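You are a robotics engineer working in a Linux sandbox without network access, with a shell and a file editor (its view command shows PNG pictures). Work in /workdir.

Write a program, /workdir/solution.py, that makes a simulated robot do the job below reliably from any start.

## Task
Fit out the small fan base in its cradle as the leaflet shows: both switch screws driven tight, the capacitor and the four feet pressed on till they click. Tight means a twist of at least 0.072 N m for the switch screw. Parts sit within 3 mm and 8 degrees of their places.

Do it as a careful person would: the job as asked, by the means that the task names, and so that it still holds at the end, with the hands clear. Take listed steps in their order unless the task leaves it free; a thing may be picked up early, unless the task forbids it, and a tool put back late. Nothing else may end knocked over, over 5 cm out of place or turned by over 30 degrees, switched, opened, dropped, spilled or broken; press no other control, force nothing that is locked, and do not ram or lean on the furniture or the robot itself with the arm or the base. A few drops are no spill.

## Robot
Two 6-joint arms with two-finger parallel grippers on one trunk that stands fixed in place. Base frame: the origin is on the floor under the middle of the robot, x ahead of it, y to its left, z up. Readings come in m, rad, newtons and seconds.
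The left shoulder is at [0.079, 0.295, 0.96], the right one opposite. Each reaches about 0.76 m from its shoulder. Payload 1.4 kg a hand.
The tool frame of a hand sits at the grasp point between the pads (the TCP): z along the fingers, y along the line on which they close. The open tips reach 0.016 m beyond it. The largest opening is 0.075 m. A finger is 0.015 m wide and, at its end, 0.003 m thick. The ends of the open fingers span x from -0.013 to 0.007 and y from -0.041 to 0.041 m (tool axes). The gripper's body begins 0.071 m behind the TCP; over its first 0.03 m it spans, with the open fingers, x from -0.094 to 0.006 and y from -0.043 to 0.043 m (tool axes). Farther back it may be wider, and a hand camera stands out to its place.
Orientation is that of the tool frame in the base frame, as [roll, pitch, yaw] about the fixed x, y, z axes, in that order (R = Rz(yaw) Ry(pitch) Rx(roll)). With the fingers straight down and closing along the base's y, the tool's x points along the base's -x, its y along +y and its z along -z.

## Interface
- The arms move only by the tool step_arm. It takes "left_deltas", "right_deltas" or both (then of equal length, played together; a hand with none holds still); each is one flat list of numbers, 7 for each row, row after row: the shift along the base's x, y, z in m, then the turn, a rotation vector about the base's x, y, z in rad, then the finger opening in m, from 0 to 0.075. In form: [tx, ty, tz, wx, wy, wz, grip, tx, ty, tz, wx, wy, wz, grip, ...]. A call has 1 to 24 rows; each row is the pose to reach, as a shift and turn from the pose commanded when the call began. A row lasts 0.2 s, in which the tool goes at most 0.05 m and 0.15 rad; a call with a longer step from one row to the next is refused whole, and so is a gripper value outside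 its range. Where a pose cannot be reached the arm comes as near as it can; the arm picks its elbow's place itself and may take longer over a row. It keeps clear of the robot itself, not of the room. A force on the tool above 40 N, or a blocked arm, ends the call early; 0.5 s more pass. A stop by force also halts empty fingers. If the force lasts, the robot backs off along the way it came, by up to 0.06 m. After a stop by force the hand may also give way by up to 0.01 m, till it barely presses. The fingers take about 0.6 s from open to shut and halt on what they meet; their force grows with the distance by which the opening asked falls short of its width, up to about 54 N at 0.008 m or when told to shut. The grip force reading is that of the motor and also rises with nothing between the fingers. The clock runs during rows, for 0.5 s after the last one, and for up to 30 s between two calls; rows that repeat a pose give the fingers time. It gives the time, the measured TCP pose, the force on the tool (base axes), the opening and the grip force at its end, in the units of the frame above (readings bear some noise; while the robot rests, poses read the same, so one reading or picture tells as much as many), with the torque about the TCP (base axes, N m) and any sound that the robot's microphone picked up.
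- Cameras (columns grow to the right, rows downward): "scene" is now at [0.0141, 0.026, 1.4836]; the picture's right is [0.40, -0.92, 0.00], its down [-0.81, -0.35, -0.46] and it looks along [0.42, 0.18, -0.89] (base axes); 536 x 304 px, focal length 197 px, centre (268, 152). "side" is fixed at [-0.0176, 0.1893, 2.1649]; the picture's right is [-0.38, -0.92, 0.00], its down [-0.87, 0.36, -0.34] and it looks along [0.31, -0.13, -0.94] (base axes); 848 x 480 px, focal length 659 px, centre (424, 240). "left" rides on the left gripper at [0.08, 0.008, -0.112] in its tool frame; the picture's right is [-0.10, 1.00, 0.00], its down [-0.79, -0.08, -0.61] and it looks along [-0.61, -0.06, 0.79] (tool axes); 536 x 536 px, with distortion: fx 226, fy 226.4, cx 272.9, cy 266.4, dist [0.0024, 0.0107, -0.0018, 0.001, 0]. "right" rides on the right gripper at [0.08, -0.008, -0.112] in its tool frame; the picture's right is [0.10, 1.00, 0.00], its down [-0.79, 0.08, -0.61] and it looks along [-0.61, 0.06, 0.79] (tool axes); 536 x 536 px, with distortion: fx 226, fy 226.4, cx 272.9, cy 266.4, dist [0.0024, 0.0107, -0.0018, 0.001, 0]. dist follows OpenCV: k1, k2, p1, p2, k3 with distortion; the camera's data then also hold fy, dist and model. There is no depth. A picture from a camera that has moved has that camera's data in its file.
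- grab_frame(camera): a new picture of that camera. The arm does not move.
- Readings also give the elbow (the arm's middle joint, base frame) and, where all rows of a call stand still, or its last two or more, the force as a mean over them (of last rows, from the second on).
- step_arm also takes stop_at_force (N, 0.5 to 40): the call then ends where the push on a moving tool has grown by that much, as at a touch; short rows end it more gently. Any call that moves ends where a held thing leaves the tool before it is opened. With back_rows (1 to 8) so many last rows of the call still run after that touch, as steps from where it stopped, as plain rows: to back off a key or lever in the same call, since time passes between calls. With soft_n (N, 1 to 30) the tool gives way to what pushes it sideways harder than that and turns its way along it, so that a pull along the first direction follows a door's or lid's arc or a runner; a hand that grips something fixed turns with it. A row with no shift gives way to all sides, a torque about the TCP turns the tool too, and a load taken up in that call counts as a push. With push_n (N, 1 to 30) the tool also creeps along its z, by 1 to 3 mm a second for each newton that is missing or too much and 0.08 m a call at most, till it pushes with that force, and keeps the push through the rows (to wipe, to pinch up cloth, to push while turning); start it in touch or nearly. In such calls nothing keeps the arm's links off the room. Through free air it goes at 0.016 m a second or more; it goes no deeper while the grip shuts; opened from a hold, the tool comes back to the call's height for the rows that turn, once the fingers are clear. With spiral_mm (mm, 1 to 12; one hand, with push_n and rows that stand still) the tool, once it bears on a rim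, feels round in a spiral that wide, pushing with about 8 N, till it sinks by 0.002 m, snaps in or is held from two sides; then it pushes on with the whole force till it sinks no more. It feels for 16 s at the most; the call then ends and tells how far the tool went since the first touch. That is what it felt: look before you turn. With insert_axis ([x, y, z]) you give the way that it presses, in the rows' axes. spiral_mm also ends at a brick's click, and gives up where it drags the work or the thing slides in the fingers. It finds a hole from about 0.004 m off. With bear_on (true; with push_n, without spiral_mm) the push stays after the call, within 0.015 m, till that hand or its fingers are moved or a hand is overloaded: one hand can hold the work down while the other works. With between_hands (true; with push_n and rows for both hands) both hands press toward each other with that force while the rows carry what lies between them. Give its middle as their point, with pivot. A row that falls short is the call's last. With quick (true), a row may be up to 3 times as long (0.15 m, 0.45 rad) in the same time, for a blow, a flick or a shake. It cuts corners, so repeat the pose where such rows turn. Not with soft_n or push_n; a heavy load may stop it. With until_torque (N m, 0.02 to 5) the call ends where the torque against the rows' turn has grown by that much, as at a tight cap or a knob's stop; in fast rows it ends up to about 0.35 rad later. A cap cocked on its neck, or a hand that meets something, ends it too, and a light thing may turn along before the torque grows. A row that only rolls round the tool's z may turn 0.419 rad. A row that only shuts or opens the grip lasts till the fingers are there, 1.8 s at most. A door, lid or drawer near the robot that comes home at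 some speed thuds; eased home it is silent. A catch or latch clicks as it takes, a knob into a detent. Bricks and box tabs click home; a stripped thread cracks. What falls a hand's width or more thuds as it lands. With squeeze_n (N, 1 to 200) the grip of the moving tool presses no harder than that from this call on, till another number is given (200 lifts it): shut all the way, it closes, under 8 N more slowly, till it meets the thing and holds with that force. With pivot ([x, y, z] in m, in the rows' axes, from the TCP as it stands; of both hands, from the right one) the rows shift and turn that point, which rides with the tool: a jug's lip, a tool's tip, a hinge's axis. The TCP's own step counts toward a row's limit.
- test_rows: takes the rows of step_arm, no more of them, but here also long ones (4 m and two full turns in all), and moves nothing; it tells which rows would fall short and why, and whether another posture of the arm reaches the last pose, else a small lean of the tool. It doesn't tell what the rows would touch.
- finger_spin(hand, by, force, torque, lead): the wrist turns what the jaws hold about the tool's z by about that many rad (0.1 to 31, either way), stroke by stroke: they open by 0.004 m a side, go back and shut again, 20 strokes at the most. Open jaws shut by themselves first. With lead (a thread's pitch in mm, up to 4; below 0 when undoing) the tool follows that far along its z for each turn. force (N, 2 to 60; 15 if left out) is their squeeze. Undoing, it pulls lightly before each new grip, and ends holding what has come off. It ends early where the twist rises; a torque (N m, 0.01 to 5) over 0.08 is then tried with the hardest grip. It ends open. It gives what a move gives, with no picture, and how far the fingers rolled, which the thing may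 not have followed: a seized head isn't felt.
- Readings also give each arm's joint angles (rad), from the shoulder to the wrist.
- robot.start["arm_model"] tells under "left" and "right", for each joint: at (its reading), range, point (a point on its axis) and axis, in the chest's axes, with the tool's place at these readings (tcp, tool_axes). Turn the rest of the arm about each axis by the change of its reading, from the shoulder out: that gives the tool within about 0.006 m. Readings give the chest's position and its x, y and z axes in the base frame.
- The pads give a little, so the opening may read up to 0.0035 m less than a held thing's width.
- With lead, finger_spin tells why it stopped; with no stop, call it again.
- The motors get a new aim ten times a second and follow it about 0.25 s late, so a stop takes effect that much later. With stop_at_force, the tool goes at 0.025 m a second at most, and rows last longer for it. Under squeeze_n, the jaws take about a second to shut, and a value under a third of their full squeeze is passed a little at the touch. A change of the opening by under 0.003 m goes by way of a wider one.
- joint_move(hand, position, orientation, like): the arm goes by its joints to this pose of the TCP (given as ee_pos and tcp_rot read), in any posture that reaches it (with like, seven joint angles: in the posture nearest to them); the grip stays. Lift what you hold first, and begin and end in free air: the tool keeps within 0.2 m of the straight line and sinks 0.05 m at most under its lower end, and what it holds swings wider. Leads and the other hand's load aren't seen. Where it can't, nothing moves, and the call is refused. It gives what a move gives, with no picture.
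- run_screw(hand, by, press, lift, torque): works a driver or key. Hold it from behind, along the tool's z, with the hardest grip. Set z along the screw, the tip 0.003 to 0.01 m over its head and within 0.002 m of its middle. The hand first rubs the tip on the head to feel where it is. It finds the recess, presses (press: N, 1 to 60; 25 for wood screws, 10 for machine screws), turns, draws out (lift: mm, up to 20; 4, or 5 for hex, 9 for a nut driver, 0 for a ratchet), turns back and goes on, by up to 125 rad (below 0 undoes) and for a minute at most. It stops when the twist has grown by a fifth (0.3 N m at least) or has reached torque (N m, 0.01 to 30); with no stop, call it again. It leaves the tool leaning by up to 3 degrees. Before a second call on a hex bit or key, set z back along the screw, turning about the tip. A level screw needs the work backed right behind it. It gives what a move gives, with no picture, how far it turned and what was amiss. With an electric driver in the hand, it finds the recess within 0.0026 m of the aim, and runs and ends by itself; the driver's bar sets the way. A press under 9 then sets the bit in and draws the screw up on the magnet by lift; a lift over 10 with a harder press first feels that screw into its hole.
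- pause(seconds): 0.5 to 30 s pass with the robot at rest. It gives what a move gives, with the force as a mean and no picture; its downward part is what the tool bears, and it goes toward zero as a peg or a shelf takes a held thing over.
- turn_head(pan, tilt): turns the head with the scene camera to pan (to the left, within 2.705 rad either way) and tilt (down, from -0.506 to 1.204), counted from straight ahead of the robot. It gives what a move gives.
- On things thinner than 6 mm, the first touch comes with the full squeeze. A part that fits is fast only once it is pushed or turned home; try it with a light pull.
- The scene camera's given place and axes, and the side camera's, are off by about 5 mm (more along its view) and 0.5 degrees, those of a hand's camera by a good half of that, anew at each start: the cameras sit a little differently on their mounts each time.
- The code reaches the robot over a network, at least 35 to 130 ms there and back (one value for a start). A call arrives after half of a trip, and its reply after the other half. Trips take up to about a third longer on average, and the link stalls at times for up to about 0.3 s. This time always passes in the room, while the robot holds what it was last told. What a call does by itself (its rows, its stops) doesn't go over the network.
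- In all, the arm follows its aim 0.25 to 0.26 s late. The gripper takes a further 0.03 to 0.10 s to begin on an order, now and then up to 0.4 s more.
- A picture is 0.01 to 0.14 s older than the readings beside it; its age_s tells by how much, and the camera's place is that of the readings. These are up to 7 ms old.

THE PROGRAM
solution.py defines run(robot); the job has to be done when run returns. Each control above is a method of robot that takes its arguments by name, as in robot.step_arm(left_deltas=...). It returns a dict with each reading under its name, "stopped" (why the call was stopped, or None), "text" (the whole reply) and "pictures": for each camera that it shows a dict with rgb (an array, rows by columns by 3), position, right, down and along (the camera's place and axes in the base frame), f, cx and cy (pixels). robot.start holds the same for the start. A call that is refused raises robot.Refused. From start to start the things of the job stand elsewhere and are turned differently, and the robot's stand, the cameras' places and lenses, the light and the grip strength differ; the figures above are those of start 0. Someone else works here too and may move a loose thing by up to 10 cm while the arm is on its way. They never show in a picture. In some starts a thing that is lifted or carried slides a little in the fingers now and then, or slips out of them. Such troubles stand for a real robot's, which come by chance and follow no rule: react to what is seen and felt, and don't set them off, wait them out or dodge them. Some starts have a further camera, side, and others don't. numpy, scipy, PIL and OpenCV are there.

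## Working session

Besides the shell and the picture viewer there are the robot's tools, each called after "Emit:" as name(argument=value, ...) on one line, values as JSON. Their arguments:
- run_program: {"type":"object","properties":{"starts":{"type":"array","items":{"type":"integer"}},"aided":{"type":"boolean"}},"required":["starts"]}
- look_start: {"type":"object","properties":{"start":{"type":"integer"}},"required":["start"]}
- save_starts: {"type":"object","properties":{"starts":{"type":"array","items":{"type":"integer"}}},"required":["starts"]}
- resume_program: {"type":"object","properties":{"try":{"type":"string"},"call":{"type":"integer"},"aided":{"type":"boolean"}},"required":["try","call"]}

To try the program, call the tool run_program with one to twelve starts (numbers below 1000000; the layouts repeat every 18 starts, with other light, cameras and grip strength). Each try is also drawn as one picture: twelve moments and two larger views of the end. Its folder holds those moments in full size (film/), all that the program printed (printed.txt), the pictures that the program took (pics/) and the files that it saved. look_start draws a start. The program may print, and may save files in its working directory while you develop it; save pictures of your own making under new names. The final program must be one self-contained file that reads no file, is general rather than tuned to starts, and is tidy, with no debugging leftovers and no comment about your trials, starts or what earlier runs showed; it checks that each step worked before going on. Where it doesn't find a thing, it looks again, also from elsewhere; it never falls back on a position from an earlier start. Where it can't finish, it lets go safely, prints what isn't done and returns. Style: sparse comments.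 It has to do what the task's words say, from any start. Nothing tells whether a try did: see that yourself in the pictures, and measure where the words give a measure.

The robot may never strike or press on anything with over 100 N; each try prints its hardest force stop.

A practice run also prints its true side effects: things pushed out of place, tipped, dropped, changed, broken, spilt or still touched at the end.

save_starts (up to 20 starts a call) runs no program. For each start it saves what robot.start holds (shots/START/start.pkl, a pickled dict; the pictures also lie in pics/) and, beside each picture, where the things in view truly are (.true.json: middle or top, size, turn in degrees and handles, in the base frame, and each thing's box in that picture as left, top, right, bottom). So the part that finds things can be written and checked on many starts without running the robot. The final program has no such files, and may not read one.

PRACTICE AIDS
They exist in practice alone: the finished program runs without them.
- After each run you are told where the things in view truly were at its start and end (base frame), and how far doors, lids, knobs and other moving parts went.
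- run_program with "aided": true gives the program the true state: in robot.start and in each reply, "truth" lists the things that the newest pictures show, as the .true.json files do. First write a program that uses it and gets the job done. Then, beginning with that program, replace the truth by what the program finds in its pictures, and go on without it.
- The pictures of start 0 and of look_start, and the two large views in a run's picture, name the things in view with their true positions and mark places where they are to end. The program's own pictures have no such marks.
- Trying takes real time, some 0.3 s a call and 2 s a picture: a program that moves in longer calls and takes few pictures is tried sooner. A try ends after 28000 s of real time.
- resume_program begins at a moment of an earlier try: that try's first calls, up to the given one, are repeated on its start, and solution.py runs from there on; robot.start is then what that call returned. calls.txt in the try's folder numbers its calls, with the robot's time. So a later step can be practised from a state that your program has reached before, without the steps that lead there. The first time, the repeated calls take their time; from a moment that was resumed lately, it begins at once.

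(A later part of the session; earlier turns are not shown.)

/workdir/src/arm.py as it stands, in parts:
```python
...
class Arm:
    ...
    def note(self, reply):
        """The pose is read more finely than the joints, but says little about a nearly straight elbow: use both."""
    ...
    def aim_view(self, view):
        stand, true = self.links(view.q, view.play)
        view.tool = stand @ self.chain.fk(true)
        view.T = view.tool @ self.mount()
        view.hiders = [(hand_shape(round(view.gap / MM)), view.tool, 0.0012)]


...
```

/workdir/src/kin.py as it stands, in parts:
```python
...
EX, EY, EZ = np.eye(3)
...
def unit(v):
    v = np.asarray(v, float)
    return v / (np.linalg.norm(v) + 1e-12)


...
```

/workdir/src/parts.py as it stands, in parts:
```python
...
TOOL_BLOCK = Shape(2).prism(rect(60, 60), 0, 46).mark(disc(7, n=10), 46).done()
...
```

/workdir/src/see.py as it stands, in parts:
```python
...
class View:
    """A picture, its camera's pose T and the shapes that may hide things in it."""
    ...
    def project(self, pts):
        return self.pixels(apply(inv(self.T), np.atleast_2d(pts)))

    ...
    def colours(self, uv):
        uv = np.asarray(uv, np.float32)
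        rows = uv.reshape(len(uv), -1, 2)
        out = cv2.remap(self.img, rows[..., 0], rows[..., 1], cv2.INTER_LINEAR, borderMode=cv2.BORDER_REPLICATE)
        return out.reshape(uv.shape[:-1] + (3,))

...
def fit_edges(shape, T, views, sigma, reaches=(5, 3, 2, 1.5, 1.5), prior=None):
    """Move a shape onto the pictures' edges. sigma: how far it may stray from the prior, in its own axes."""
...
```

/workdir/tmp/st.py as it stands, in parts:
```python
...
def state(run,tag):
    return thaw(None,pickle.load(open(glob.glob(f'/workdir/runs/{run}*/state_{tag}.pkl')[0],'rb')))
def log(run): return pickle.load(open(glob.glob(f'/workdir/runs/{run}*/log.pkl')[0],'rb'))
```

```bash
cd /workdir; cat src/plan.py src/handle.py src/screw.py src/devlog.py
```

```text
# ---------------------------------------------------------------- choosing grips

def grip_costs(bench, arm, thing, T, slack, only=None):
    """For each grip of the thing at the pose T the least cost of having the hand there, and the tool's pose for it."""
    G, width, _ = thing.kind.grips
    tools = T @ thing.kind.turns[:, None] @ G
    cost = np.full(tools.shape[:2], np.inf)
    ok = (abs(tools[..., 2, 1]) < 0.125) & (tools[..., 2, 2] < 0.05) & (True if only is None else only)
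    room, elbow = np.zeros((2,) + ok.shape)
    q, room[ok] = arm.reach(tools[ok])
    elbow[ok] = q[:, 2]
    for w in np.unique(width):
        some = (room > 0.01) & (width == w)
        if some.any():
            hand = tools[some]
            clear = bench.room(arm, hand, hand_balls(round((w + slack) / MM), arm.side), but=thing, alone=True)
            eye = hand[:, :3, :3] @ unit(arm.lens[:3, 3])
            cost[some] = np.where(clear < 0.001, np.inf, (np.arccos(-hand[:, 2, 2].clip(-1, 1)) / 0.9) ** 2 + (1 - eye[:, 2]) + 30 * hand[:, 2, 1] ** 2
                                  + 1.5 * np.maximum(0, 1 - room[some] / 0.2) ** 2 + 7 * np.maximum(0, 1.05 - elbow[some]) ** 2 + 1.5 * np.maximum(0, 1 - clear / 0.004) ** 2)
    best = cost.argmin(0)
    return cost.min(0), tools[best, np.arange(len(G))]


def seat_costs(bench, arm, thing, seat):
    """As grip_costs for the part in its seat; where the fingers have no room there, they may let go a little above it."""
    best = None
    for drop in np.linspace(0, seat.drop, 4 if seat.drop else 1):
        cost, tools = grip_costs(bench, arm, thing, shifted(bench.base @ seat.T, EZ * drop), 0.005)
        cost = cost + drop * 120
        if best is None:
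            best = [cost, tools, np.zeros(len(cost))]
        else:
            better = cost < best[0]
            best[0][better], best[1][better], best[2][better] = cost[better], tools[better], drop
    return best


def spare_spots(bench, thing):
    """Free places on the bench within easy reach of the left arm, of the right arm and of both."""
    grid = apply(bench.base, [(x, y, 0.004) for x in np.arange(bench.front, 0.1, 0.01) for y in np.arange(-0.42, 0.3, 0.01)])
    ball = np.zeros((1, 4))
    saved, bench.ceiling = bench.ceiling, 0
    free = bench.room(None, [pose(None, p) for p in grid], ball, but=thing, alone=True) - thing.shape.ball[3]
    bench.ceiling = saved
    cramped = 3 * np.maximum(0, 0.03 - free) + 10 * (free < 0.008)
    away = [np.linalg.norm(grid[:, :2] - arm.root[:2], axis=1) for arm in bench.arms]
    scores = [abs(away[0] - 0.38), abs(away[1] - 0.38), np.maximum(*away)]
    return [grid[k] for k in {(score + cramped).argmin() for score in scores} if free[k] > 0.008]


class Move:
    """One arm takes the thing by a grip and brings the tool to a pose; the thing lies in the rest, or is in its seat if that is None."""

    def __init__(self, cost, arm, G, width, take, put=None, rest=None, drop=0.0):
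        self.cost, self.arm, self.G, self.width, self.take, self.put, self.rest, self.drop = cost, arm, G, width, take, put, rest, drop


def next_move(bench, thing, seat):
    """The first move of the cheapest way to the seat, which may lead over up to three spare places."""
    G, width, own = thing.kind.grips
    here = [grip_costs(bench, arm, thing, thing.T, 0.009) for arm in bench.arms]
    there = [seat_costs(bench, arm, thing, seat) for arm in bench.arms]
    start, goal = np.array([h[0] for h in here]) + own, np.array([t[0] for t in there])
    a, g = np.unravel_index((start + goal).argmin(), start.shape)
    best = Move((start + goal)[a, g], bench.arms[a], G[g], width[g], here[a][1][g], there[a][1][g], None, there[a][2][g])
    if best.cost > 6 and np.isfinite(start).any():
        stops = []
        for spot in spare_spots(bench, thing):
            for index, rest in enumerate(thing.kind.rests[:None if thing.rest else 1]):
                period = 2 * math.pi / (len(thing.kind.turns) if abs(rest[2, 2]) > 0.99 else 1)
                for yaw in np.arange(0, period - 1e-6, math.pi / 6):
                    both = [grip_costs(bench, arm, thing, flat(spot[0], spot[1], TABLE, yaw) @ rest, 0.009) for arm in bench.arms]
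                    stops.append((np.array([b[0] for b in both]), [b[1] for b in both], index))
        costs = np.array([s[0].ravel() for s in stops]).reshape(len(stops), start.size)
        fare = np.tile(own, 2) + 1.5
        onward = (costs + goal.ravel() + fare).min(1)
        links = np.array([(costs + row + fare).min(1) for row in costs]).reshape(len(stops), len(stops))
        for _ in range(2 if stops else 0):
            onward = np.minimum(onward, (links + onward).min(1))
        total = costs + start.ravel() + onward[:, None]
        if stops and total.min() < best.cost:
            k, a, g = np.unravel_index(total.argmin(), (len(stops),) + start.shape)
            best = Move(total.min(), bench.arms[a], G[g], width[g], here[a][1][g], stops[k][1][a][g], stops[k][2])
    best.dbg = start.min(1), goal.min(1)
    return best if np.isfinite(best.cost) else None


class Seat:
    """A part's place in the base. depth: how far it goes down after it first meets something. drop: how high it may be let go."""

    def __init__(self, name, x, y, z, depth, drop=0.0, push=0.0):
        self.name, self.T, self.depth, self.drop, self.push = name, flat(x * MM, y * MM, z * MM), depth * MM, drop * MM, push


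SEATS = ([Seat(colour + ' key', -34, y, FLOOR - 12.5, 12.5, 4) for colour, y in (('red', 33), ('white', 11), ('yellow', -11), ('blue', -33))]
         + [Seat('switch', -34, 0, BOSS, 8.6)] + [Seat('screw', -34, y, BOSS - 4.3, 7.3) for y in (61, -61)]
         + [Seat('capacitor', 18, -47, FLOOR, 9, push=25), Seat('terminal', 6, 8, FLOOR, 10, 3), Seat('weight', 18, 55, FLOOR, 13, 3),
            Seat('grommet', 73.65, 0, 62.4, 17.6, 10), Seat('plate', 0, 0, POST, 3.2)]
         + [Seat('foot', x, y, RIM - 11.5, 11.5, push=25) for x, y in POSTS])


# ---------------------------------------------------------------- taking, carrying and fitting

def nearest_turn(kind, T, like):
    """Of the poses that look the same as T the one nearest to another."""
    if kind.round:
        x = T[:3, :3].T @ like[:3, 0]
        return T @ flat(0, 0, 0, math.atan2(x[1], x[0]))
    return max((T @ turn for turn in kind.turns), key=lambda S: np.trace(S[:3, :3].T @ like[:3, :3]))


def presence(view, thing, T):
    """The share of the thing's outline in the picture that is filled with its colour."""
    mask = paint(view, np.zeros(view.odd.shape, np.uint8), thing.shape, T)
    y, x = np.nonzero(cv2.erode(mask, np.ones((3, 3))))
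    pts = view.on_level(np.c_[x, y], apply(T, thing.kind.middle)[2]) if len(x) else np.zeros((0, 3))
    ok = ~view.hidden(pts[::3], but=thing.T)
    return np.mean((view.odd & np.isin(view.colour, FAMILY[thing.kind.colour]))[y, x][::3][ok]) if ok.sum() > 3 else 0.0


def confirm(bench, view, thing):
    """Correct the thing's pose by a close picture; False if it is not there."""
    sort_colours(view)
    view.hiders = [h for h in view.hiders if h[1] is not thing.T] + [(BASE, bench.base, 0), (CRADLE, bench.base, 0)]
    stiff, best = lying(thing.kind, thing.T, 0.0025, 0.08), None
    for dx, dy in ((0, 0), (3, 0), (-3, 0), (0, 3), (0, -3)):
        fit = fit_edges(thing.shape, shifted(thing.T, (dx * MM, dy * MM, 0)), [view], stiff, (5, 4, 3, 2, 1.5, 1.5), thing.T)
        best = fit if best is None or fit.share > best.share + 0.02 else best
    seen = presence(view, thing, best.T)
    say('confirm', thing.name, 'share %.2f presence %.2f' % (best.share, seen), (best.T - thing.T)[:3, 3] * 1e3, pic=(view, thing.shape, best.T))
    if best.share > 0.45 and seen > 0.5:
        thing.T = best.T
        return True
    return False


def leeway(R, shift, turn):
    """Weights for Arm.settle: what the tool may be off by along and about these axes (mm, mrad)."""
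    return block_diag(R.T, R.T) / (np.r_[np.ones(3) * shift, np.ones(3) * turn] * 1e-3)[:, None]


def upright_axes(tool):
    """Axes with z up and y along the line on which the fingers close."""
    return flat(0, 0, 0, math.atan2(-tool[0, 1], tool[1, 1]))[:3, :3]


def take(bench, move, thing):
    arm, G, width, tool = move.arm, move.G, move.width, move.take
    for slack in (0.024, 0.02, 0.016, 0.012, 0.009):
        balls = hand_balls(round((width + slack) / MM), arm.side)
        if bench.room(arm, tool, balls, but=thing, alone=True)[0] > 0.003:
            break
    back = max((unit(-tool[:3, 2] + EZ * k) for k in (0.3, 1, 5)),
               key=lambda d: min(0.006, bench.room(arm, [shifted(tool, d * s) for s in (0.01, 0.02, 0.035)], balls, but=thing, alone=True).min()))
    clear = max(0.03, thing.shape.ball[3] * 0.5)
    bench.travel(arm, arm.solve(shifted(tool, back * clear))[0], width + slack)
    arm.settle(lambda: shifted(tool, back * clear), leeway(upright_axes(tool), (5, 1.5, 6), 40), tries=4)
    if not confirm(bench, bench.look(arm, learn=False), thing):
        recover(bench, thing, thing.at)
        return False
    tool = nearest_turn(thing.kind, thing.T, tool @ inv(G)) @ G
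    arm.settle(lambda: shifted(tool, back * clear), leeway(upright_axes(tool), (5, slack / MM / 8, 6), 40), tries=4)
    arm.follow([arm.solve(shifted(tool, back * k))[0] for k in (0.015, 0.008, 0.001)])
    n = len(arm.dbg)
    off = arm.settle(lambda: tool, leeway(upright_axes(tool), np.array([1.3, 0.9, 1]) * thing.kind.ease, (30, 70, 30)), tries=14)
    slip = untwist(inv(tool) @ arm.tool())
    if off < 2:
        arm.fingers(0)
    say('take', thing.name, arm.name, 'q2 %.2f off %.1f n %d' % (arm.q[2], off, len(arm.dbg) - n), slip * 1e3, 'gap %.1f of %.1f' % (arm.gap * 1e3, width * 1e3), arm.reply[arm.name + '_grasp_force'])
    if not -0.005 < arm.gap - width < 0.002:
        arm.fingers(width + slack)
        arm.follow([arm.solve(shifted(tool, back * clear))[0]], pace=0.5)
        return False
    thing.held, thing.T, arm.load = inv(G @ twist(slip * (1, 0, 1, 0, 1, 0))), None, thing
    return True


def rise(bench, arm, height=0.035):
    arm.follow([bench.raised(arm, arm.q, h) for h in (0.006, 0.014, height)], pace=0.5)


def in_hand(thing):
    """How firmly the pads fix the held thing's pose, for fit_edges."""
    A = adjoint(pose(None, (0, 0, -0.01)) @ thing.held)
    stiff = A.T @ np.diag(1 / np.square([0.0025, 0.0005, 0.0025, 0.02, 0.08, 0.02 + 0.2 * thing.kind.round])) @ A
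    stiff[5, 5] += 1e6 * thing.kind.round
    return stiff


def gauge(bench, arm, watcher, base):
    """Pictures from both hands tell how the thing is held and where the base stands as this arm reckons it."""
    thing, views = arm.load, [bench.look(a, learn=False) for a in (arm, watcher) if a is not None]
    start, tool = thing.held, arm.tool()
    centre = pose(None, (tool @ start)[:3, 3])
    H0 = block_diag(in_hand(thing), np.diag(1 / np.square([0.002] * 3 + [0.006] * 3)), np.diag(1 / np.square([0.003] * 3 + [0.015] * 3)))
    P = tool @ start
    maps = [(np.eye(6, 18), np.eye(6, 18, 6)), (np.c_[np.eye(6), np.zeros((6, 6)), adjoint(inv(P) @ centre)],
                                                np.c_[np.zeros((6, 6)), np.eye(6), adjoint(inv(base) @ centre)])]
    H1, g1 = H0.copy(), np.zeros(18)
    for view, (_, J) in zip(views, maps):
        view.hiders = [h for h in view.hiders if h[0] is not thing.shape or any(h[1] is t.T for t in bench.things)] + [(BASE, bench.base, 0)]
        if view.base is not None:
            H1 += J.T @ view.info @ J / 4
            g1 += J.T @ view.info @ untwist(inv(base) @ view.base) / 4
    x, loose = np.linalg.solve(H1, g1), np.linalg.inv(H1)
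    for reaches in ((6, 4, 3, 2), (3, 2, 1.5), (2, 1.5, 1.5)):
        H, g, shares = H1.copy(), g1.copy(), []
        for view, (J, _) in zip(views, maps):
            stiff = np.linalg.inv(J @ loose @ J.T)
            fit = fit_edges(thing.shape, P @ twist(J @ x), [view], stiff, reaches)
            shares.append(fit.share)
            if fit.share > 0.35:
                H += J.T @ fit.info @ J / 4
                g += J.T @ ((fit.info + stiff) @ untwist(inv(P) @ fit.T) - stiff @ J @ x) / 4
        x = np.linalg.solve(H, g)
    thing.held = start @ twist(x[:6])
    sd = np.sqrt(np.diag(np.linalg.inv(H)))
    say('gauge', np.array(shares), 'base', np.array([v.share for v in views]), 'part', x[:6] * 1e3, 'base', x[6:12] * 1e3, 'sd', sd[:3] * 1e3,
        pic=[(v, thing.shape, P @ twist(J @ x)) for v, (J, _) in zip(views, maps)])
    return base @ twist(x[6:12]), max(shares)


def watch(bench, arm):
    """Bring the free hand's camera to where it sees the other hand's load from the side."""
    thing, watcher, tool = arm.load, bench.other(arm), arm.tool()
    T = tool @ thing.held
    target = apply(T, thing.kind.middle)
    sight = unit(apply(tool, arm.lens[:3, 3]) - target)
    hiders = [(hand_shape(round(arm.gap / MM)), inv(tool)), (BASE, inv(bench.base))]

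    def merit(eye):
        pts = apply(T, thing.shape.P[thing.shape.seen(apply(inv(T), eye))][::2])
        for shape, back in hiders:
            pts = pts[~shape.blocks(apply(back, pts), apply(back, eye), 0.001)]
        return len(pts) * (1 - (unit(eye - target) @ sight) ** 2) / max(np.linalg.norm(eye - target), 0.16) ** 2

    return watcher if bench.face(watcher, target, 0.17, merit=merit) else None


def release(bench, arm):
    thing, width = arm.load, arm.gap + 0.002
    arm.shake([arm.q], [0.6] * 2)
    thing.T, thing.held, arm.load = arm.tool() @ thing.held, None, None
    for slack in (0.016, 0.012, 0.008, 0.005):
        if bench.room(arm, arm.tool(), hand_balls(round((width + slack) / MM), arm.side), but=thing, alone=True)[0] > 0.0015:
            break
    arm.fingers(width + slack)
    rise(bench, arm)


def set_down(bench, move, thing):
    arm, goal = move.arm, move.put @ inv(move.G)
    bench.travel(arm, arm.solve(shifted(move.put, EZ * 0.025))[0])
    gauge(bench, arm, None, bench.base)
    tool = nearest_turn(thing.kind, goal, move.put @ inv(thing.held)) @ inv(thing.held)
    arm.follow([arm.solve(shifted(tool, EZ * 0.005))[0]], pace=0.3)
    arm.settle(lambda: shifted(tool, EZ * 0.003), leeway(np.eye(3), (3, 3, 2), (15, 15, 50)))
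    for _ in range(3):
        before = arm.tool()[2, 3]
        arm.dip(0.004)
        if before - arm.tool()[2, 3] < 0.001 and before < tool[2, 3] + 0.002:
            break
    off = (arm.tool() - tool)[:3, 3]
    say('set down', off * 1e3)
    release(bench, arm)
    thing.T, thing.rest = shifted(goal, off * (1, 1, 0)), move.rest


def aim(arm, goal, hover=0.0025, tries=10):
    """Hold the load so that lowering it by the shoulder brings it to the goal."""
    thing = arm.load
    tool, size = goal @ inv(thing.held), thing.shape.ball[3]
    lever = goal[:3, 3] - tool[:3, 3]
    moved = np.block([[np.eye(3), np.cross(lever, np.eye(3))], [np.zeros((3, 3)), np.eye(3)]])
    arc = moved @ arm.chain.jacobian(arm.q)[:, 1]
    along = np.eye(6) - np.outer(arc / arc[2] * (1, 1, 0, 1, 1, 1), np.eye(6)[2])
    lean, spin = min(25, 1 / size), 80 if thing.kind.round else min(20, 0.5 / size)
    return arm.settle(lambda: tool, leeway(np.eye(3), (0.55, 0.55, 1.8), (lean, lean, spin)) @ along @ moved, np.eye(6)[2] * hover / 0.0018, tries)


def insert(bench, move, thing, seat):
    arm, base = move.arm, bench.base
    hover = shifted(move.put, EZ * (seat.depth - move.drop + 0.008))
    bench.travel(arm, arm.solve(shifted(hover, EZ * 0.012))[0])
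    arm.follow([arm.solve(hover)[0]], pace=0.3)
    watcher = watch(bench, arm)

    def goal(height=0.0):
        return shifted(nearest_turn(thing.kind, base @ seat.T, move.put @ inv(move.G)), EZ * height)

    def at(height):
        return arm.solve(goal(height) @ inv(thing.held))[0]

    def error():
        return untwist(inv(goal()) @ arm.tool() @ thing.held)

    for attempt in range(6):
        for turn in range(3):
            base, share = gauge(bench, arm, watcher, base)
            before, n = arm.q, len(arm.dbg)
            off = aim(arm, goal(seat.depth))
            say('  aim %.1f n %d q2 %.2f' % (off, len(arm.dbg) - n, arm.q[2]), error() * 1e3)
            if abs(arm.q - before)[:3].max() < 0.002:
                break
        low = max(seat.depth - 0.0035, move.drop - 0.001, -0.001)
        for _ in range(3):
            arm.dip(max(0.002, error()[2] - low))
            say('  dip', error() * 1e3)
            if error()[2] < low + 0.0005:
                break
        if error()[2] < max(seat.depth - 0.0022, move.drop + 0.001):
            break
        arm.follow([at(seat.depth + 0.006)], pace=0.3)
    else:
        return False
    tip = thing.held[:3, 3]
    arm.follow([at(h) for h in np.linspace(max(error()[2], move.drop), move.drop, 4)[1:]], force=-EZ * 2 * (not move.drop), at=tip)
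    say('  seat', error() * 1e3)
    text = arm.reply['text']
    if error()[2] > move.drop + 0.001:
        text += arm.shake([arm.q, at(move.drop)], [0.9] * 6, -EZ * 4, tip)
        say('  shaken', error() * 1e3)
    for force in (4, 8, 12, 16, 20)[:5 * (seat.push > 0)]:
        if 'snap' in text:
            break
        text = arm.dip(0.001, force, tip)
        say('  push', force, error() * 1e3)
    release(bench, arm)
    thing.T, thing.fitted = bench.base @ seat.T, True
    view = bench.look(arm, learn=False)
    say('left it', tru(thing.name.split()[0], thing.at), pic=(view, thing.shape, (bench.base if view.base is None else view.base) @ seat.T))
    return True


def fit_part(bench, seat):
    loose = [t for t in bench.things if t.name == seat.name and not t.fitted]
    thing = min(loose, key=lambda t: np.linalg.norm(t.at - apply(bench.base, seat.T[:3, 3])))
    for _ in range(6):
        move = next_move(bench, thing, seat)
        if move is None:
            raise Trouble('no grip for the ' + thing.name)
        say('move', thing.name, move.arm.name, 'cost %.1f' % move.cost, 'tilt', np.degrees(np.arccos([-move.take[2, 2], -move.put[2, 2]])), move.rest, move.drop)
        if not take(bench, move, thing):
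            continue
        rise(bench, move.arm)
        if move.rest is not None:
            set_down(bench, move, thing)
        elif insert(bench, move, thing, seat):
            return
        else:
            break
    raise Trouble('the %s is not in' % thing.name)


# ---------------------------------------------------------------- driving the screws

def driver_grip(lean, height):
    return pose(rot(-EY * math.radians(lean)) @ DOWN, (0, 0, height * MM))


def sweep(bench, arm, G, at, lifts, but=None):
    """The longest run of turns, clockwise, through which the hand can hold the upright driver with its tip at the point."""
    yaws = math.atan2(*(at - arm.root)[1::-1]) + np.radians(np.arange(180, -181, -5))
    ok = np.ones(len(yaws), bool)
    for lift in lifts:
        tools = np.array([flat(*(at + EZ * lift), yaw) @ G for yaw in yaws])
        ok &= arm.reach(tools)[1] > 0.03
        if ok.any():
            ok[ok] = bench.room(arm, tools[ok], hand_balls(23, arm.side), but=but, alone=True) > 0.005
    names = ndimage.label(ok)[0]
    return yaws[names == np.bincount(names[ok]).argmax()] if ok.any() else yaws[:0]


import pickle, time, traceback, os, base64, zlib
np.set_printoptions(precision=1, suppress=True, linewidth=200)
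SPY = None
class Spy:
    def __init__(s, robot):
        global SPY
        SPY = s
        s._r = robot; s.start = robot.start; s.Refused = robot.Refused; s.calls = []; s.n = 0; s.t = 0; s.truth = None; s.log = open('log.txt', 'w'); s.pics = 0
    def __getattr__(s, k):
        f = getattr(s._r, k)
        def g(**kw):
            s.n += 1
            o = f(**kw); s.t = o.get('t', s.t)
            if o.get('truth') is not None: s.truth = o['truth']
            s.pics += k == 'grab_frame'
            if o.get('stopped') or extra(o.get('text', '')) and k != 'grab_frame': say('  !!', k, extra(o['text'])[:300])
            s.calls.append((k, kw, {a: ({c: {x: y for x, y in p.items() if x != 'rgb'} for c, p in b.items()} if a == 'pictures' else b) for a, b in o.items()}))
            return o
        return g
def extra(text):
    return ' | '.join(l for l in text.split('\n') if l and not l.startswith(('left', 'right', 'chest', 'head', 't:', 'stops so far')))
def draw(v, shape, T, size=300):
    uv = v.project(apply(T, shape.hull)); lo, hi = uv.min(0), uv.max(0); c = (lo + hi) / 2; r = min(max(hi - lo) / 2 * 1.25 + 14, 270); k = size / (2 * r)
    M = np.array([[k, 0, k * (0.5 - c[0] + r) - 0.5], [0, k, k * (0.5 - c[1] + r) - 0.5]])
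    im = cv2.warpAffine(v.rgb, M, (size, size), flags=cv2.INTER_CUBIC).astype(np.float32)
    im = (255 * np.clip(im / max(np.percentile(im, 99.5), 1), 0, 1) ** 0.8).astype(np.uint8)[..., ::-1].copy()
    idx = v.visible(shape, T)
    if len(idx):
        for p in v.project(apply(T, shape.P[idx])) @ M[:, :2].T + M[:, 2]:
            cv2.circle(im, (int(p[0] * 16), int(p[1] * 16)), 12, (255, 0, 255), -1, cv2.LINE_AA, 4)
    return im[::-1, ::-1].copy()
def say(*words, pic=None):
    line = '%d %.0fs ' % (SPY.n, SPY.t) + ' '.join(np.array2string(w, precision=2 if abs(w).max() <= 1 else 1) if isinstance(w, np.ndarray) and w.size else str(w) for w in words)
    print(line, file=SPY.log, flush=True)
    for i, p in enumerate([] if pic is None else pic if isinstance(pic, list) else [pic]):
        im = draw(*p); cv2.putText(im, '%d %s' % (SPY.n, words[0]), (3, 14), 0, 0.5, (0, 0, 255), 1)
        cv2.imwrite('dbg_%04d_%d.jpg' % (SPY.n, i), im)
def freeze(bench):
    arms = [{k: v for k, v in a.__dict__.items() if k not in ('robot', 'chain', 'load')} | {'chain': a.chain.__dict__, 'load': bench.things.index(a.load) if a.load else None} for a in bench.arms]
    things = [{k: v for k, v in t.__dict__.items() if k not in ('kind', 'shape')} for t in bench.things]
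    rest = {k: v for k, v in bench.__dict__.items() if k not in ('robot', 'arms', 'things', 'rig', 'clutter')}
    sight = [(bench.arms.index(s[0]),) + s[1:] for s in bench.rig.sightings]
    return dict(arms=arms, things=things, rest=rest, sight=sight, base=bench.rig.base, clutter=(bench.clutter.back, np.packbits(bench.clutter.field < 0)), n=SPY.n if SPY else 0)
def thaw(robot, d):
    W = Bench.__new__(Bench); W.__dict__.update(d['rest']); W.robot = robot; W.things = []; W.arms = []
    for t in d['things']:
        th = Thing(t['name'], None, 0); th.__dict__.update(t); W.things.append(th)
    for a in d['arms']:
        A = Arm.__new__(Arm); A.__dict__.update(a); A.dbg = []; A.robot = robot; A.chain = Chain.__new__(Chain); A.chain.__dict__.update(a['chain'])
        A.load = None if a['load'] is None else W.things[a['load']]; W.arms.append(A)
    W.rig = Rig(W.arms, d['base']); W.rig.sightings = [(W.arms[s[0]],) + s[1:] for s in d['sight']]
    W.clutter = Clutter.__new__(Clutter); W.clutter.back = d['clutter'][0]
    solid = np.unpackbits(d['clutter'][1])[:np.prod(Clutter.CELLS)].reshape(Clutter.CELLS) > 0
    W.clutter.field = ndimage.distance_transform_edt(~solid).astype(np.float32) * Clutter.STEP - 0.002
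    return W
def checkpoint(bench, tag):
    pickle.dump(freeze(bench), open('state_%s.pkl' % tag, 'wb')); say('CHECKPOINT', tag)
def resumed(robot):
    d = pickle.loads(zlib.decompress(base64.b64decode(STATE))); robot.n = d['n']
    return thaw(robot, d)
def finish(robot):
    import resource
    print('calls', robot.n, 'pics', robot.pics, 't', robot.t, 'cpu', round(time.process_time()), 'MB', resource.getrusage(0).ru_maxrss // 1024)
    pickle.dump(dict(calls=robot.calls, start=robot.start), open('log.pkl', 'wb'))
def trouble():
    say('EXC', traceback.format_exc()[-700:] if not isinstance(sys.exc_info()[1], Trouble) else sys.exc_info()[1])
def tru(name, near=None):
    L = [t for t in SPY.truth or [] if name in t['name'] and 'centre' in t and (name != 'screw' or 'driver' not in t['name'])]
    if near is not None: L = sorted(L, key=lambda t: np.linalg.norm(t['centre'] - near))[:1]
    return [(t['centre'], t['yaw'], t['tilt']) for t in L]
import sys
START = int(os.getcwd().split('start')[-1]) if 'start' in os.getcwd() else 0
```

```bash
cd /workdir; sed -n 122,160p src/arm.py; ls runs/021_start2 runs/021_start2/pics; cat runs/021_start2/log.txt; ls -t tmp | head -20
```

```text
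            rows = [np.r_[T[:3, 3] - self.sent[:3, 3], rotvec(T[:3, :3] @ self.sent[:3, :3].T), self.grip] for T in poses[:24]]
            n = next((i for i, r in enumerate(rows) if np.linalg.norm(r[3:6]) > 2.8), len(rows))
            self.note(self.robot.step_arm(**{self.name + '_deltas': np.ravel(rows[:n]).tolist()}, **options))
            self.sent, poses, text = poses[n - 1], poses[n:], text + self.reply['text']
            if self.reply['stopped']:
                self.sent = self.chain.fk(self.q)
                break
        return text

    def friction(self, q):
        return FRICTION + (0, 0.0028 * (abs(gravity_torque(self.chain, self.chain.frames(q))[1]) - 10), 0, 0, 0, 0)

    def ease(self, q, force=(0, 0, 0), at=None):
        """The motor aim that leaves the joints at ease at q, while the tool presses with this force."""
        lever = np.zeros(3) if at is None else apply(pose(self.chain.fk(q)[:3, :3]), at)
        wrench = np.r_[force, np.cross(lever, force)] + (0, 0, 9.81 * self.load.kind.mass if self.load else 0, 0, 0, 0)
        return q + self.chain.jacobian(q).T @ wrench / STIFFNESS + SAG

    def follow(self, path, grip=None, pace=1.0, force=(0, 0, 0), at=None, **options):
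        """Along the joint path, with the friction made up for."""
        aims, last = [], self.q
        for q in path:
            d = untwist(inv(self.chain.fk(last)) @ self.chain.fk(q))
            n = max(1, math.ceil(max(np.linalg.norm(d[:3]) / 0.04, np.linalg.norm(d[3:]) / 0.125, abs(q - last).max() / 0.16) / pace))
            for k in range(1, n + 1):
                self.play = np.clip(self.play + (q - last) / n / 0.003, -1, 1)
                step = last + (q - last) * k / n
                aims.append(self.ease(step, force, at) + 0.9 * self.friction(step) * self.play * np.clip(abs(q - last) / 0.004, 0, 1))
            last = q
        self.send(aims + aims[-1:], grip, **options)
        return not self.reply['stopped'] and (abs(self.q - last) < 1.5 * FRICTION + 0.03).all()

    def shake(self, path, strength, force=(0, 0, 0), at=None):
        """Along the joint path while the motors rock to and fro, which frees the joints from their friction."""
        knots = np.linspace(0, len(strength) - 1, len(path))
        middle = [self.ease(np.array([np.interp(k, knots, column) for column in np.array(path).T]), force, at) for k in range(len(strength))]
        rock = self.friction(self.q) * (1, 1, -1, 1, 1, 1)
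        self.play = np.zeros(6)
        return self.send([q + rock * s * (-1) ** i for i, (q, s) in enumerate(zip(middle, strength)) for _ in (0, 1)] + middle[-1:], quick=True)
runs/021_start2:
calls.txt
dbg_0147_0.jpg
dbg_0147_1.jpg
dbg_0149_0.jpg
dbg_0149_1.jpg
dbg_0156_0.jpg
dbg_0158_0.jpg
dbg_0160_0.jpg
dbg_0162_0.jpg
dbg_0164_0.jpg
film
film.png
log.pkl
log.txt
pics
printed.txt
solution.py
state_hover.pkl
state_seen.pkl

runs/021_start2/pics:
177_left.json
177_left.png
183_left.json
183_left.png
185_left.json
185_left.png
193_left.json
193_left.png
195_left.json
195_left.png
197_left.json
197_left.png
199_left.json
199_left.png
201_left.json
201_left.png
145 371s yaws [ 17.6  12.6   7.6   2.6  -2.4  -7.4 -12.4 -17.4 -22.4]
147 374s driver 0.888030888030888 [719.  273.3 739.6] 0.46017699115044247 [723.4 273.3 746.4] [-0.05  0.01  1.  ] [([0.713, 0.275, 0.811], -47.0, 1)]
149 376s driver 0.8918918918918919 [718.4 274.  738.5] 0.4864864864864865 [728.  273.5 747.7] [-0.13  0.02  0.99] [([0.713, 0.275, 0.811], -47.0, 1)]
149 376s CHECKPOINT seen
154 382s settle 0.8148183000900014
155 383s gap 0.0224 [([0.714, 0.276, 0.811], -47.0, 1)]
156 383s gripped [([0.714, 0.276, 0.811], -47.0, 1)]
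157 385s True
158 385s lifted [([0.71, 0.276, 0.859], -47.0, 1)]
158 385s yaws [ 98.4 -81.6]
160 389s hover 0.9081272084805654 0.6242424242424243 [-2.5 -1.5 -0.3 -2.4 21.4  0.1] []
162 393s hover 0.9111111111111111 0.4117647058823529 [  0.1  -2.4  -0.7 -20.8  26.8   0.1] [([0.46, 0.36, 0.886], -36.0, 1)]
164 397s hover 0.9458333333333333 0.46551724137931033 [ -1.1  -1.9  -0.7 -19.2  42.6   0. ] [([0.459, 0.36, 0.882], -93.0, 2)]
164 397s CHECKPOINT hover
sheet.png
state.py
e2.py
t.py
d1.py
play2.py
o.txt
play.py
e.py
sheet.py
orb.py
a12.py
e6.py
a11.py
a6.py
e5.py
a10.py
p.png
a9.py
a8.py
```

```bash
cd /workdir; cat tmp/e2.py; cat tmp/crop.py; cat runs/021_start2/calls.txt | tail -30 | cut -c1-150
```

```text
def run(robot):
    robot=Spy(robot)
    try:
        W=resumed(robot);arm=W.arms[0]
        for a in W.arms: a.note(robot.start);a.anchor()
        W.park(W.arms[1])
        D=[t for t in W.things if t.name=='driver'][0];B=[t for t in W.things if t.name=='tool block'][0]
        D.T=pose(None,np.r_[B.T[:2,3],TABLE+0.0055])
        G=driver_grip(50,100)
        yaws=sweep(W,arm,G,D.T[:3,3],(0,0.055),D);yaw=yaws[len(yaws)//2];say('yaws',np.degrees(yaws))
        tool=flat(*D.T[:3,3],yaw)@G
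        views=[]
        for back in (0.09,0.045):
            W.travel(arm,arm.solve(shifted(tool,-tool[:3,2]*back))[0],0.05)
            v=W.look(arm,learn=False);views.append(v);v.hiders=[h for h in v.hiders if h[1] is not B.T and h[1] is not D.T]
            fb=fit_edges(TOOL_BLOCK,B.T,[v],lying(B.kind,B.T),(8,6,4,3,2,1.5))
            fd=fit_edges(DRIVER,D.T,[v],lying(D.kind,D.T),(8,6,4,3,2,1.5))
            say('driver',fb.share,fb.T[:3,3]*1e3,fd.share,fd.T[:3,3]*1e3,fd.T[:3,2],tru('screwdriver'),pic=[(v,TOOL_BLOCK,fb.T),(v,DRIVER,fd.T)])
            B.T,D.T=fb.T,fd.T
            tool=pose(rot(EZ*yaw)@G[:3,:3],apply(D.T,G[:3,3]))
        checkpoint(W,'seen')
        arm.settle(lambda:shifted(tool,-tool[:3,2]*0.04),leeway(upright_axes(tool),(5,2,6),40),tries=4)
        arm.follow([arm.solve(shifted(tool,-tool[:3,2]*k))[0] for k in (0.02,0.01,0.001)])
        say('settle',arm.settle(lambda:tool,leeway(upright_axes(tool),(2,1.5,2),30)))
        arm.fingers(0);say('gap',arm.gap,tru('screwdriver'))
        held=inv(arm.tool())@D.T;held[1,3]=0
        D.held,D.T,arm.load=held,None,D
        v=W.look(arm,learn=False);say('gripped',tru('screwdriver'),pic=(v,DRIVER,arm.tool()@D.held))
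        T=arm.tool();say(arm.follow([arm.solve(shifted(T,EZ*h))[0] for h in (0.01,0.02,0.03,0.04,0.05,0.06)],pace=0.3))
        v=W.look(arm,learn=False);say('lifted',tru('screwdriver'),pic=(v,DRIVER,arm.tool()@D.held))
        at=apply(W.base,SEATS[6].T[:3,3]+(0,0,0.016))
        yaws=sweep(W,arm,G,at,(-0.007,0.006));say('yaws',np.degrees(yaws[[0,-1]]))
        mid=yaws[len(yaws)//2]
        for k in (1,0,-1):
            W.travel(arm,arm.solve(flat(*(at+EZ*0.02),mid+k*1.0)@G)[0])
            v=W.look(arm,learn=False);v.hiders=v.hiders[:1]
            f=fit_edges(DRIVER,arm.tool()@D.held,[v],in_hand(D),(6,4,3,2,1.5))
            say('hover',v.share,f.share,untwist(inv(arm.tool()@D.held)@f.T)*1e3,tru('screwdriver'),pic=(v,DRIVER,f.T))
        checkpoint(W,'hover')
    except Exception: trouble()
    finish(robot)
import sys,cv2,numpy as np
# usage: crop.py out scale file:x0,y0,x1,y1 ...   (coordinates in the picture turned by 180)
out=sys.argv[1];S=int(sys.argv[2]);T=[]
for a in sys.argv[3:]:
    f,b=a.split(':');x0,y0,x1,y1=map(int,b.split(','))
    im=cv2.imread(f)
    if im.shape[0]==536: im=im[::-1,::-1]
    c=im[y0:y1,x0:x1].astype(np.float32); c=np.clip(c*235/np.percentile(c,99.5),0,255).astype(np.uint8)
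    k=S/max(c.shape[:2]);c=cv2.resize(c,None,fx=k,fy=k,interpolation=cv2.INTER_CUBIC)
    t=np.zeros((S,S,3),np.uint8);t[:c.shape[0],:c.shape[1]]=c[:S,:S];T.append(t)
n=int(np.ceil(np.sqrt(len(T))))
while len(T)%n: T.append(T[0]*0)
cv2.imwrite(out,np.vstack([np.hstack(T[i:i+n]) for i in range(0,len(T),n)]))
135 344.1 s step_arm
136 349.3 s step_arm
137 353.7 s step_arm
138 356.1 s step_arm
139 357.3 s step_arm
140 358.7 s step_arm
141 358.8 s grab_frame
142 359.7 s joint_move
143 360.5 s joint_move
144 366.0 s step_arm
145 370.8 s step_arm
146 374.2 s step_arm
147 374.4 s grab_frame
148 375.7 s step_arm
149 375.8 s grab_frame
150 377.0 s step_arm
151 378.4 s step_arm
152 379.7 s step_arm
153 380.9 s step_arm
154 382.1 s step_arm
155 383.1 s step_arm
156 383.2 s grab_frame
157 385.3 s step_arm
158 385.4 s grab_frame
159 389.1 s step_arm
160 389.2 s grab_frame
161 392.9 s step_arm
162 393.0 s grab_frame
163 396.7 s step_arm
164 396.8 s grab_frame
```

View /workdir/runs/021_start2/pics/183_left.png

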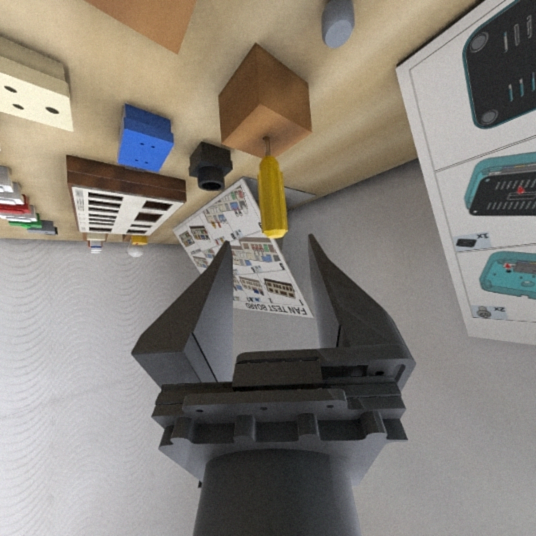

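View /workdir/runs/021_start2/pics/201_left.png

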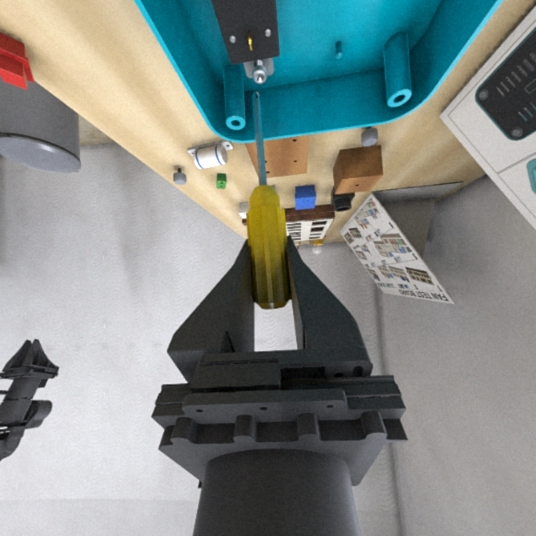

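```bash
cd /workdir; R=runs/021_start2/pics; python tmp/crop.py tmp/p.png 500 $R/183_left.png:200,280,330,410 $R/185_left.png:190,230,350,410 $R/195_left.png:170,210,370,480 $R/197_left.png:220,380,330,490 $R/199_left.png:220,380,330,490 $R/201_left.png:220,380,330,490; cat tmp/st.py
```

```text
import sys,glob,os
__name__='x'
for f in 'kin shape see parts hand kinds arm world find plan handle screw job devlog'.split():
    if os.path.exists(f'/workdir/src/{f}.py'): exec(open(f'/workdir/src/{f}.py').read())
def state(run,tag):
    return thaw(None,pickle.load(open(glob.glob(f'/workdir/runs/{run}*/state_{tag}.pkl')[0],'rb')))
def log(run): return pickle.load(open(glob.glob(f'/workdir/runs/{run}*/log.pkl')[0],'rb'))
```

View /workdir/tmp/p.png

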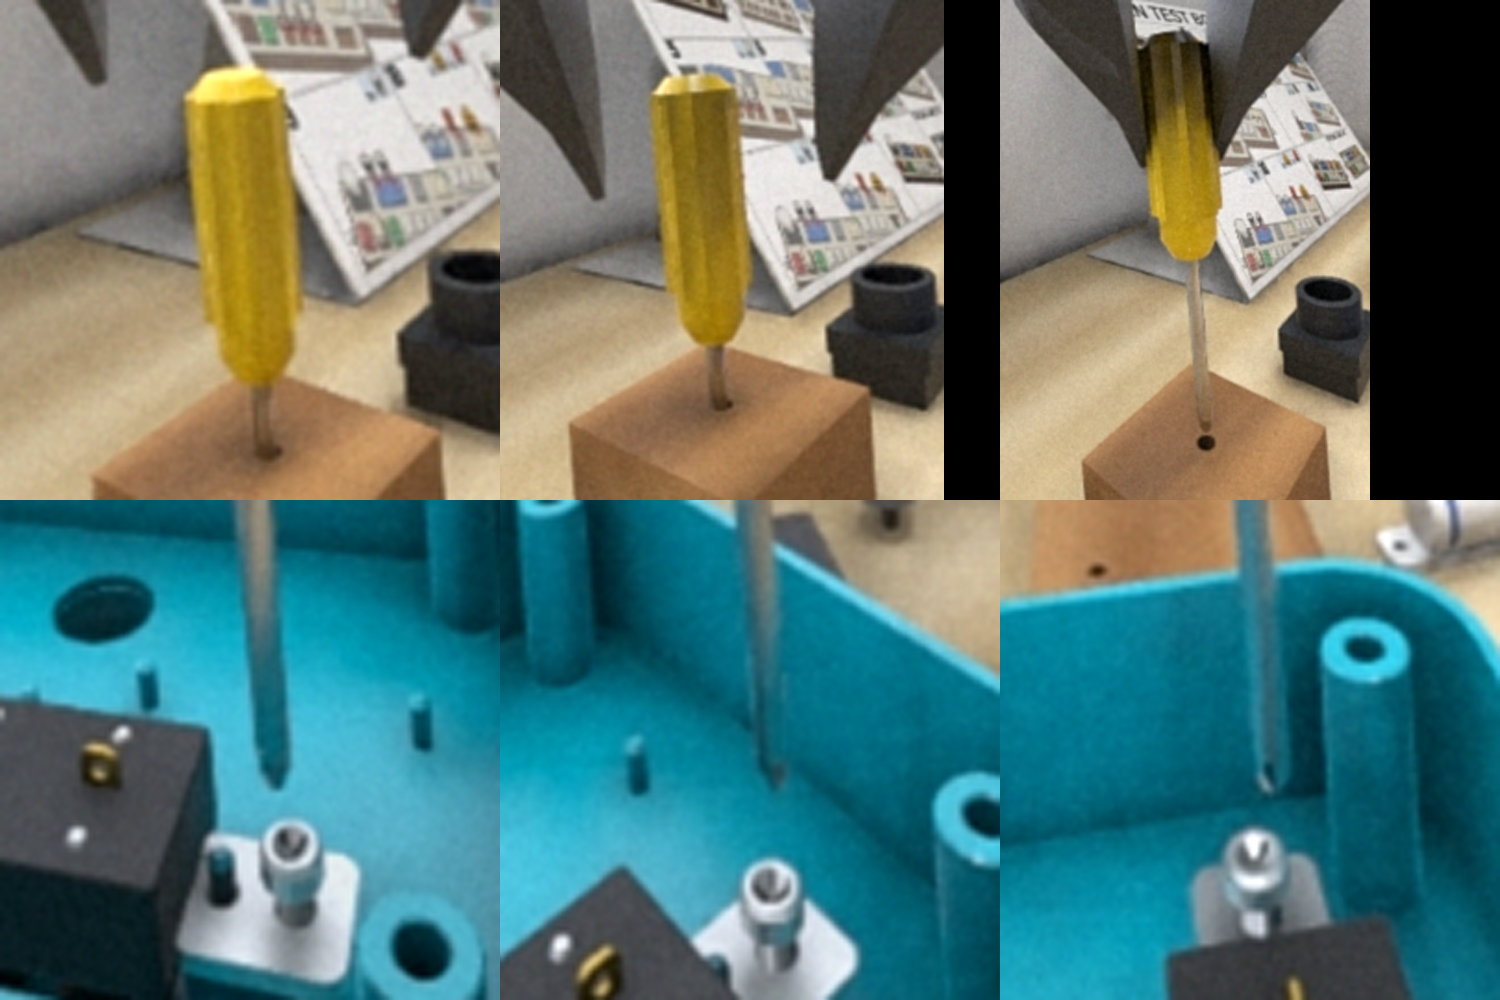

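```bash
cd /workdir; cat > tmp/d2.py <<'E'
exec(open('tmp/st.py').read())
import json
L=log('021_start2')
for c in L['calls']:
    for t in c[2].get('truth') or []:
        if 'driver' in t['name'] or 'block' in t['name']: print(t)
    if c[2].get('truth'): break
W=state('021_start2','seen');B=[t for t in W.things if t.name=='tool block'][0]
print(B.T)
def load(n):
    d=json.load(open(f'runs/021_start2/pics/{n}_left.json'));d['rgb']=cv2.imread(f'runs/021_start2/pics/{n}_left.png')[...,::-1].copy();return d
G=[c for c in L['calls'] if c[0]=='grab_frame']
arm=W.arms[0];outs=[]
for n,c in zip((183,185,193,195),G):
    d=load(n);d.update(c[2]['pictures']['left']);v=View(d)
    arm.note(c[2]);v.arm,v.q,v.play,v.gap=arm,arm.q,np.zeros(6),arm.gap;arm.aim_view(v)
    f=fit_edges(TOOL_BLOCK,B.T,[v],[0.005]*3+[0.01]*3,(8,6,4,3,2,1.5));print(n,f.share,f.T[:3,3]*1e3)
    o=f.T[:3,3];eye=v.T[:3,3];side=unit(np.cross(EZ,eye-o))
    zs=np.arange(210,30,-0.2);us=np.arange(-20,20,0.2)
    P=o+side*us[None,:,None]*1e-3+f.T[:3,2]*zs[:,None,None]*1e-3
    im=v.colours(v.project(P.reshape(-1,3)).reshape(len(zs),len(us),2)).clip(0,255).astype(np.uint8)[...,::-1].copy()
    for z in range(40,210,10):
        y=int((210-z)*5);cv2.line(im,(0,y),(25,y),(0,0,255),1);cv2.putText(im,str(z),(0,y-2),0,0.4,(0,0,255))
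    for u in (-11.5,0,11.5): cv2.line(im,(int(100+u*5),0),(int(100+u*5),40),(255,0,0),1)
    print('elev',[round(math.degrees(math.atan2(eye[2]-o[2]-z,np.linalg.norm((eye-o)[:2])))) for z in (0.046,0.06,0.135)],np.linalg.norm((eye-o)[:2]))
    outs.append(im)
cv2.imwrite('tmp/p.png',np.hstack(outs))
E
python tmp/d2.py
```

```text
{'name': 'terminal block', 'centre': [0.559, 0.103, 0.747], 'size': [0.032, 0.016, 0.014], 'yaw': 112.0, 'tilt': 0, 'foot_top_z': [0.74, 0.754]}
[[ 0.7 -0.7  0.   0.7]
 [ 0.7  0.7  0.   0.3]
 [-0.  -0.   1.   0.7]
 [ 0.   0.   0.   1. ]]Traceback (most recent call last):
  File "/workdir/tmp/d2.py", line 16, in <module>
    arm.note(c[2]);v.arm,v.q,v.play,v.gap=arm,arm.q,np.zeros(6),arm.gap;arm.aim_view(v)
    ~~~~~~~~^^^^^^
  File "<string>", line 49, in note
KeyError: 'left_joint angles'
```

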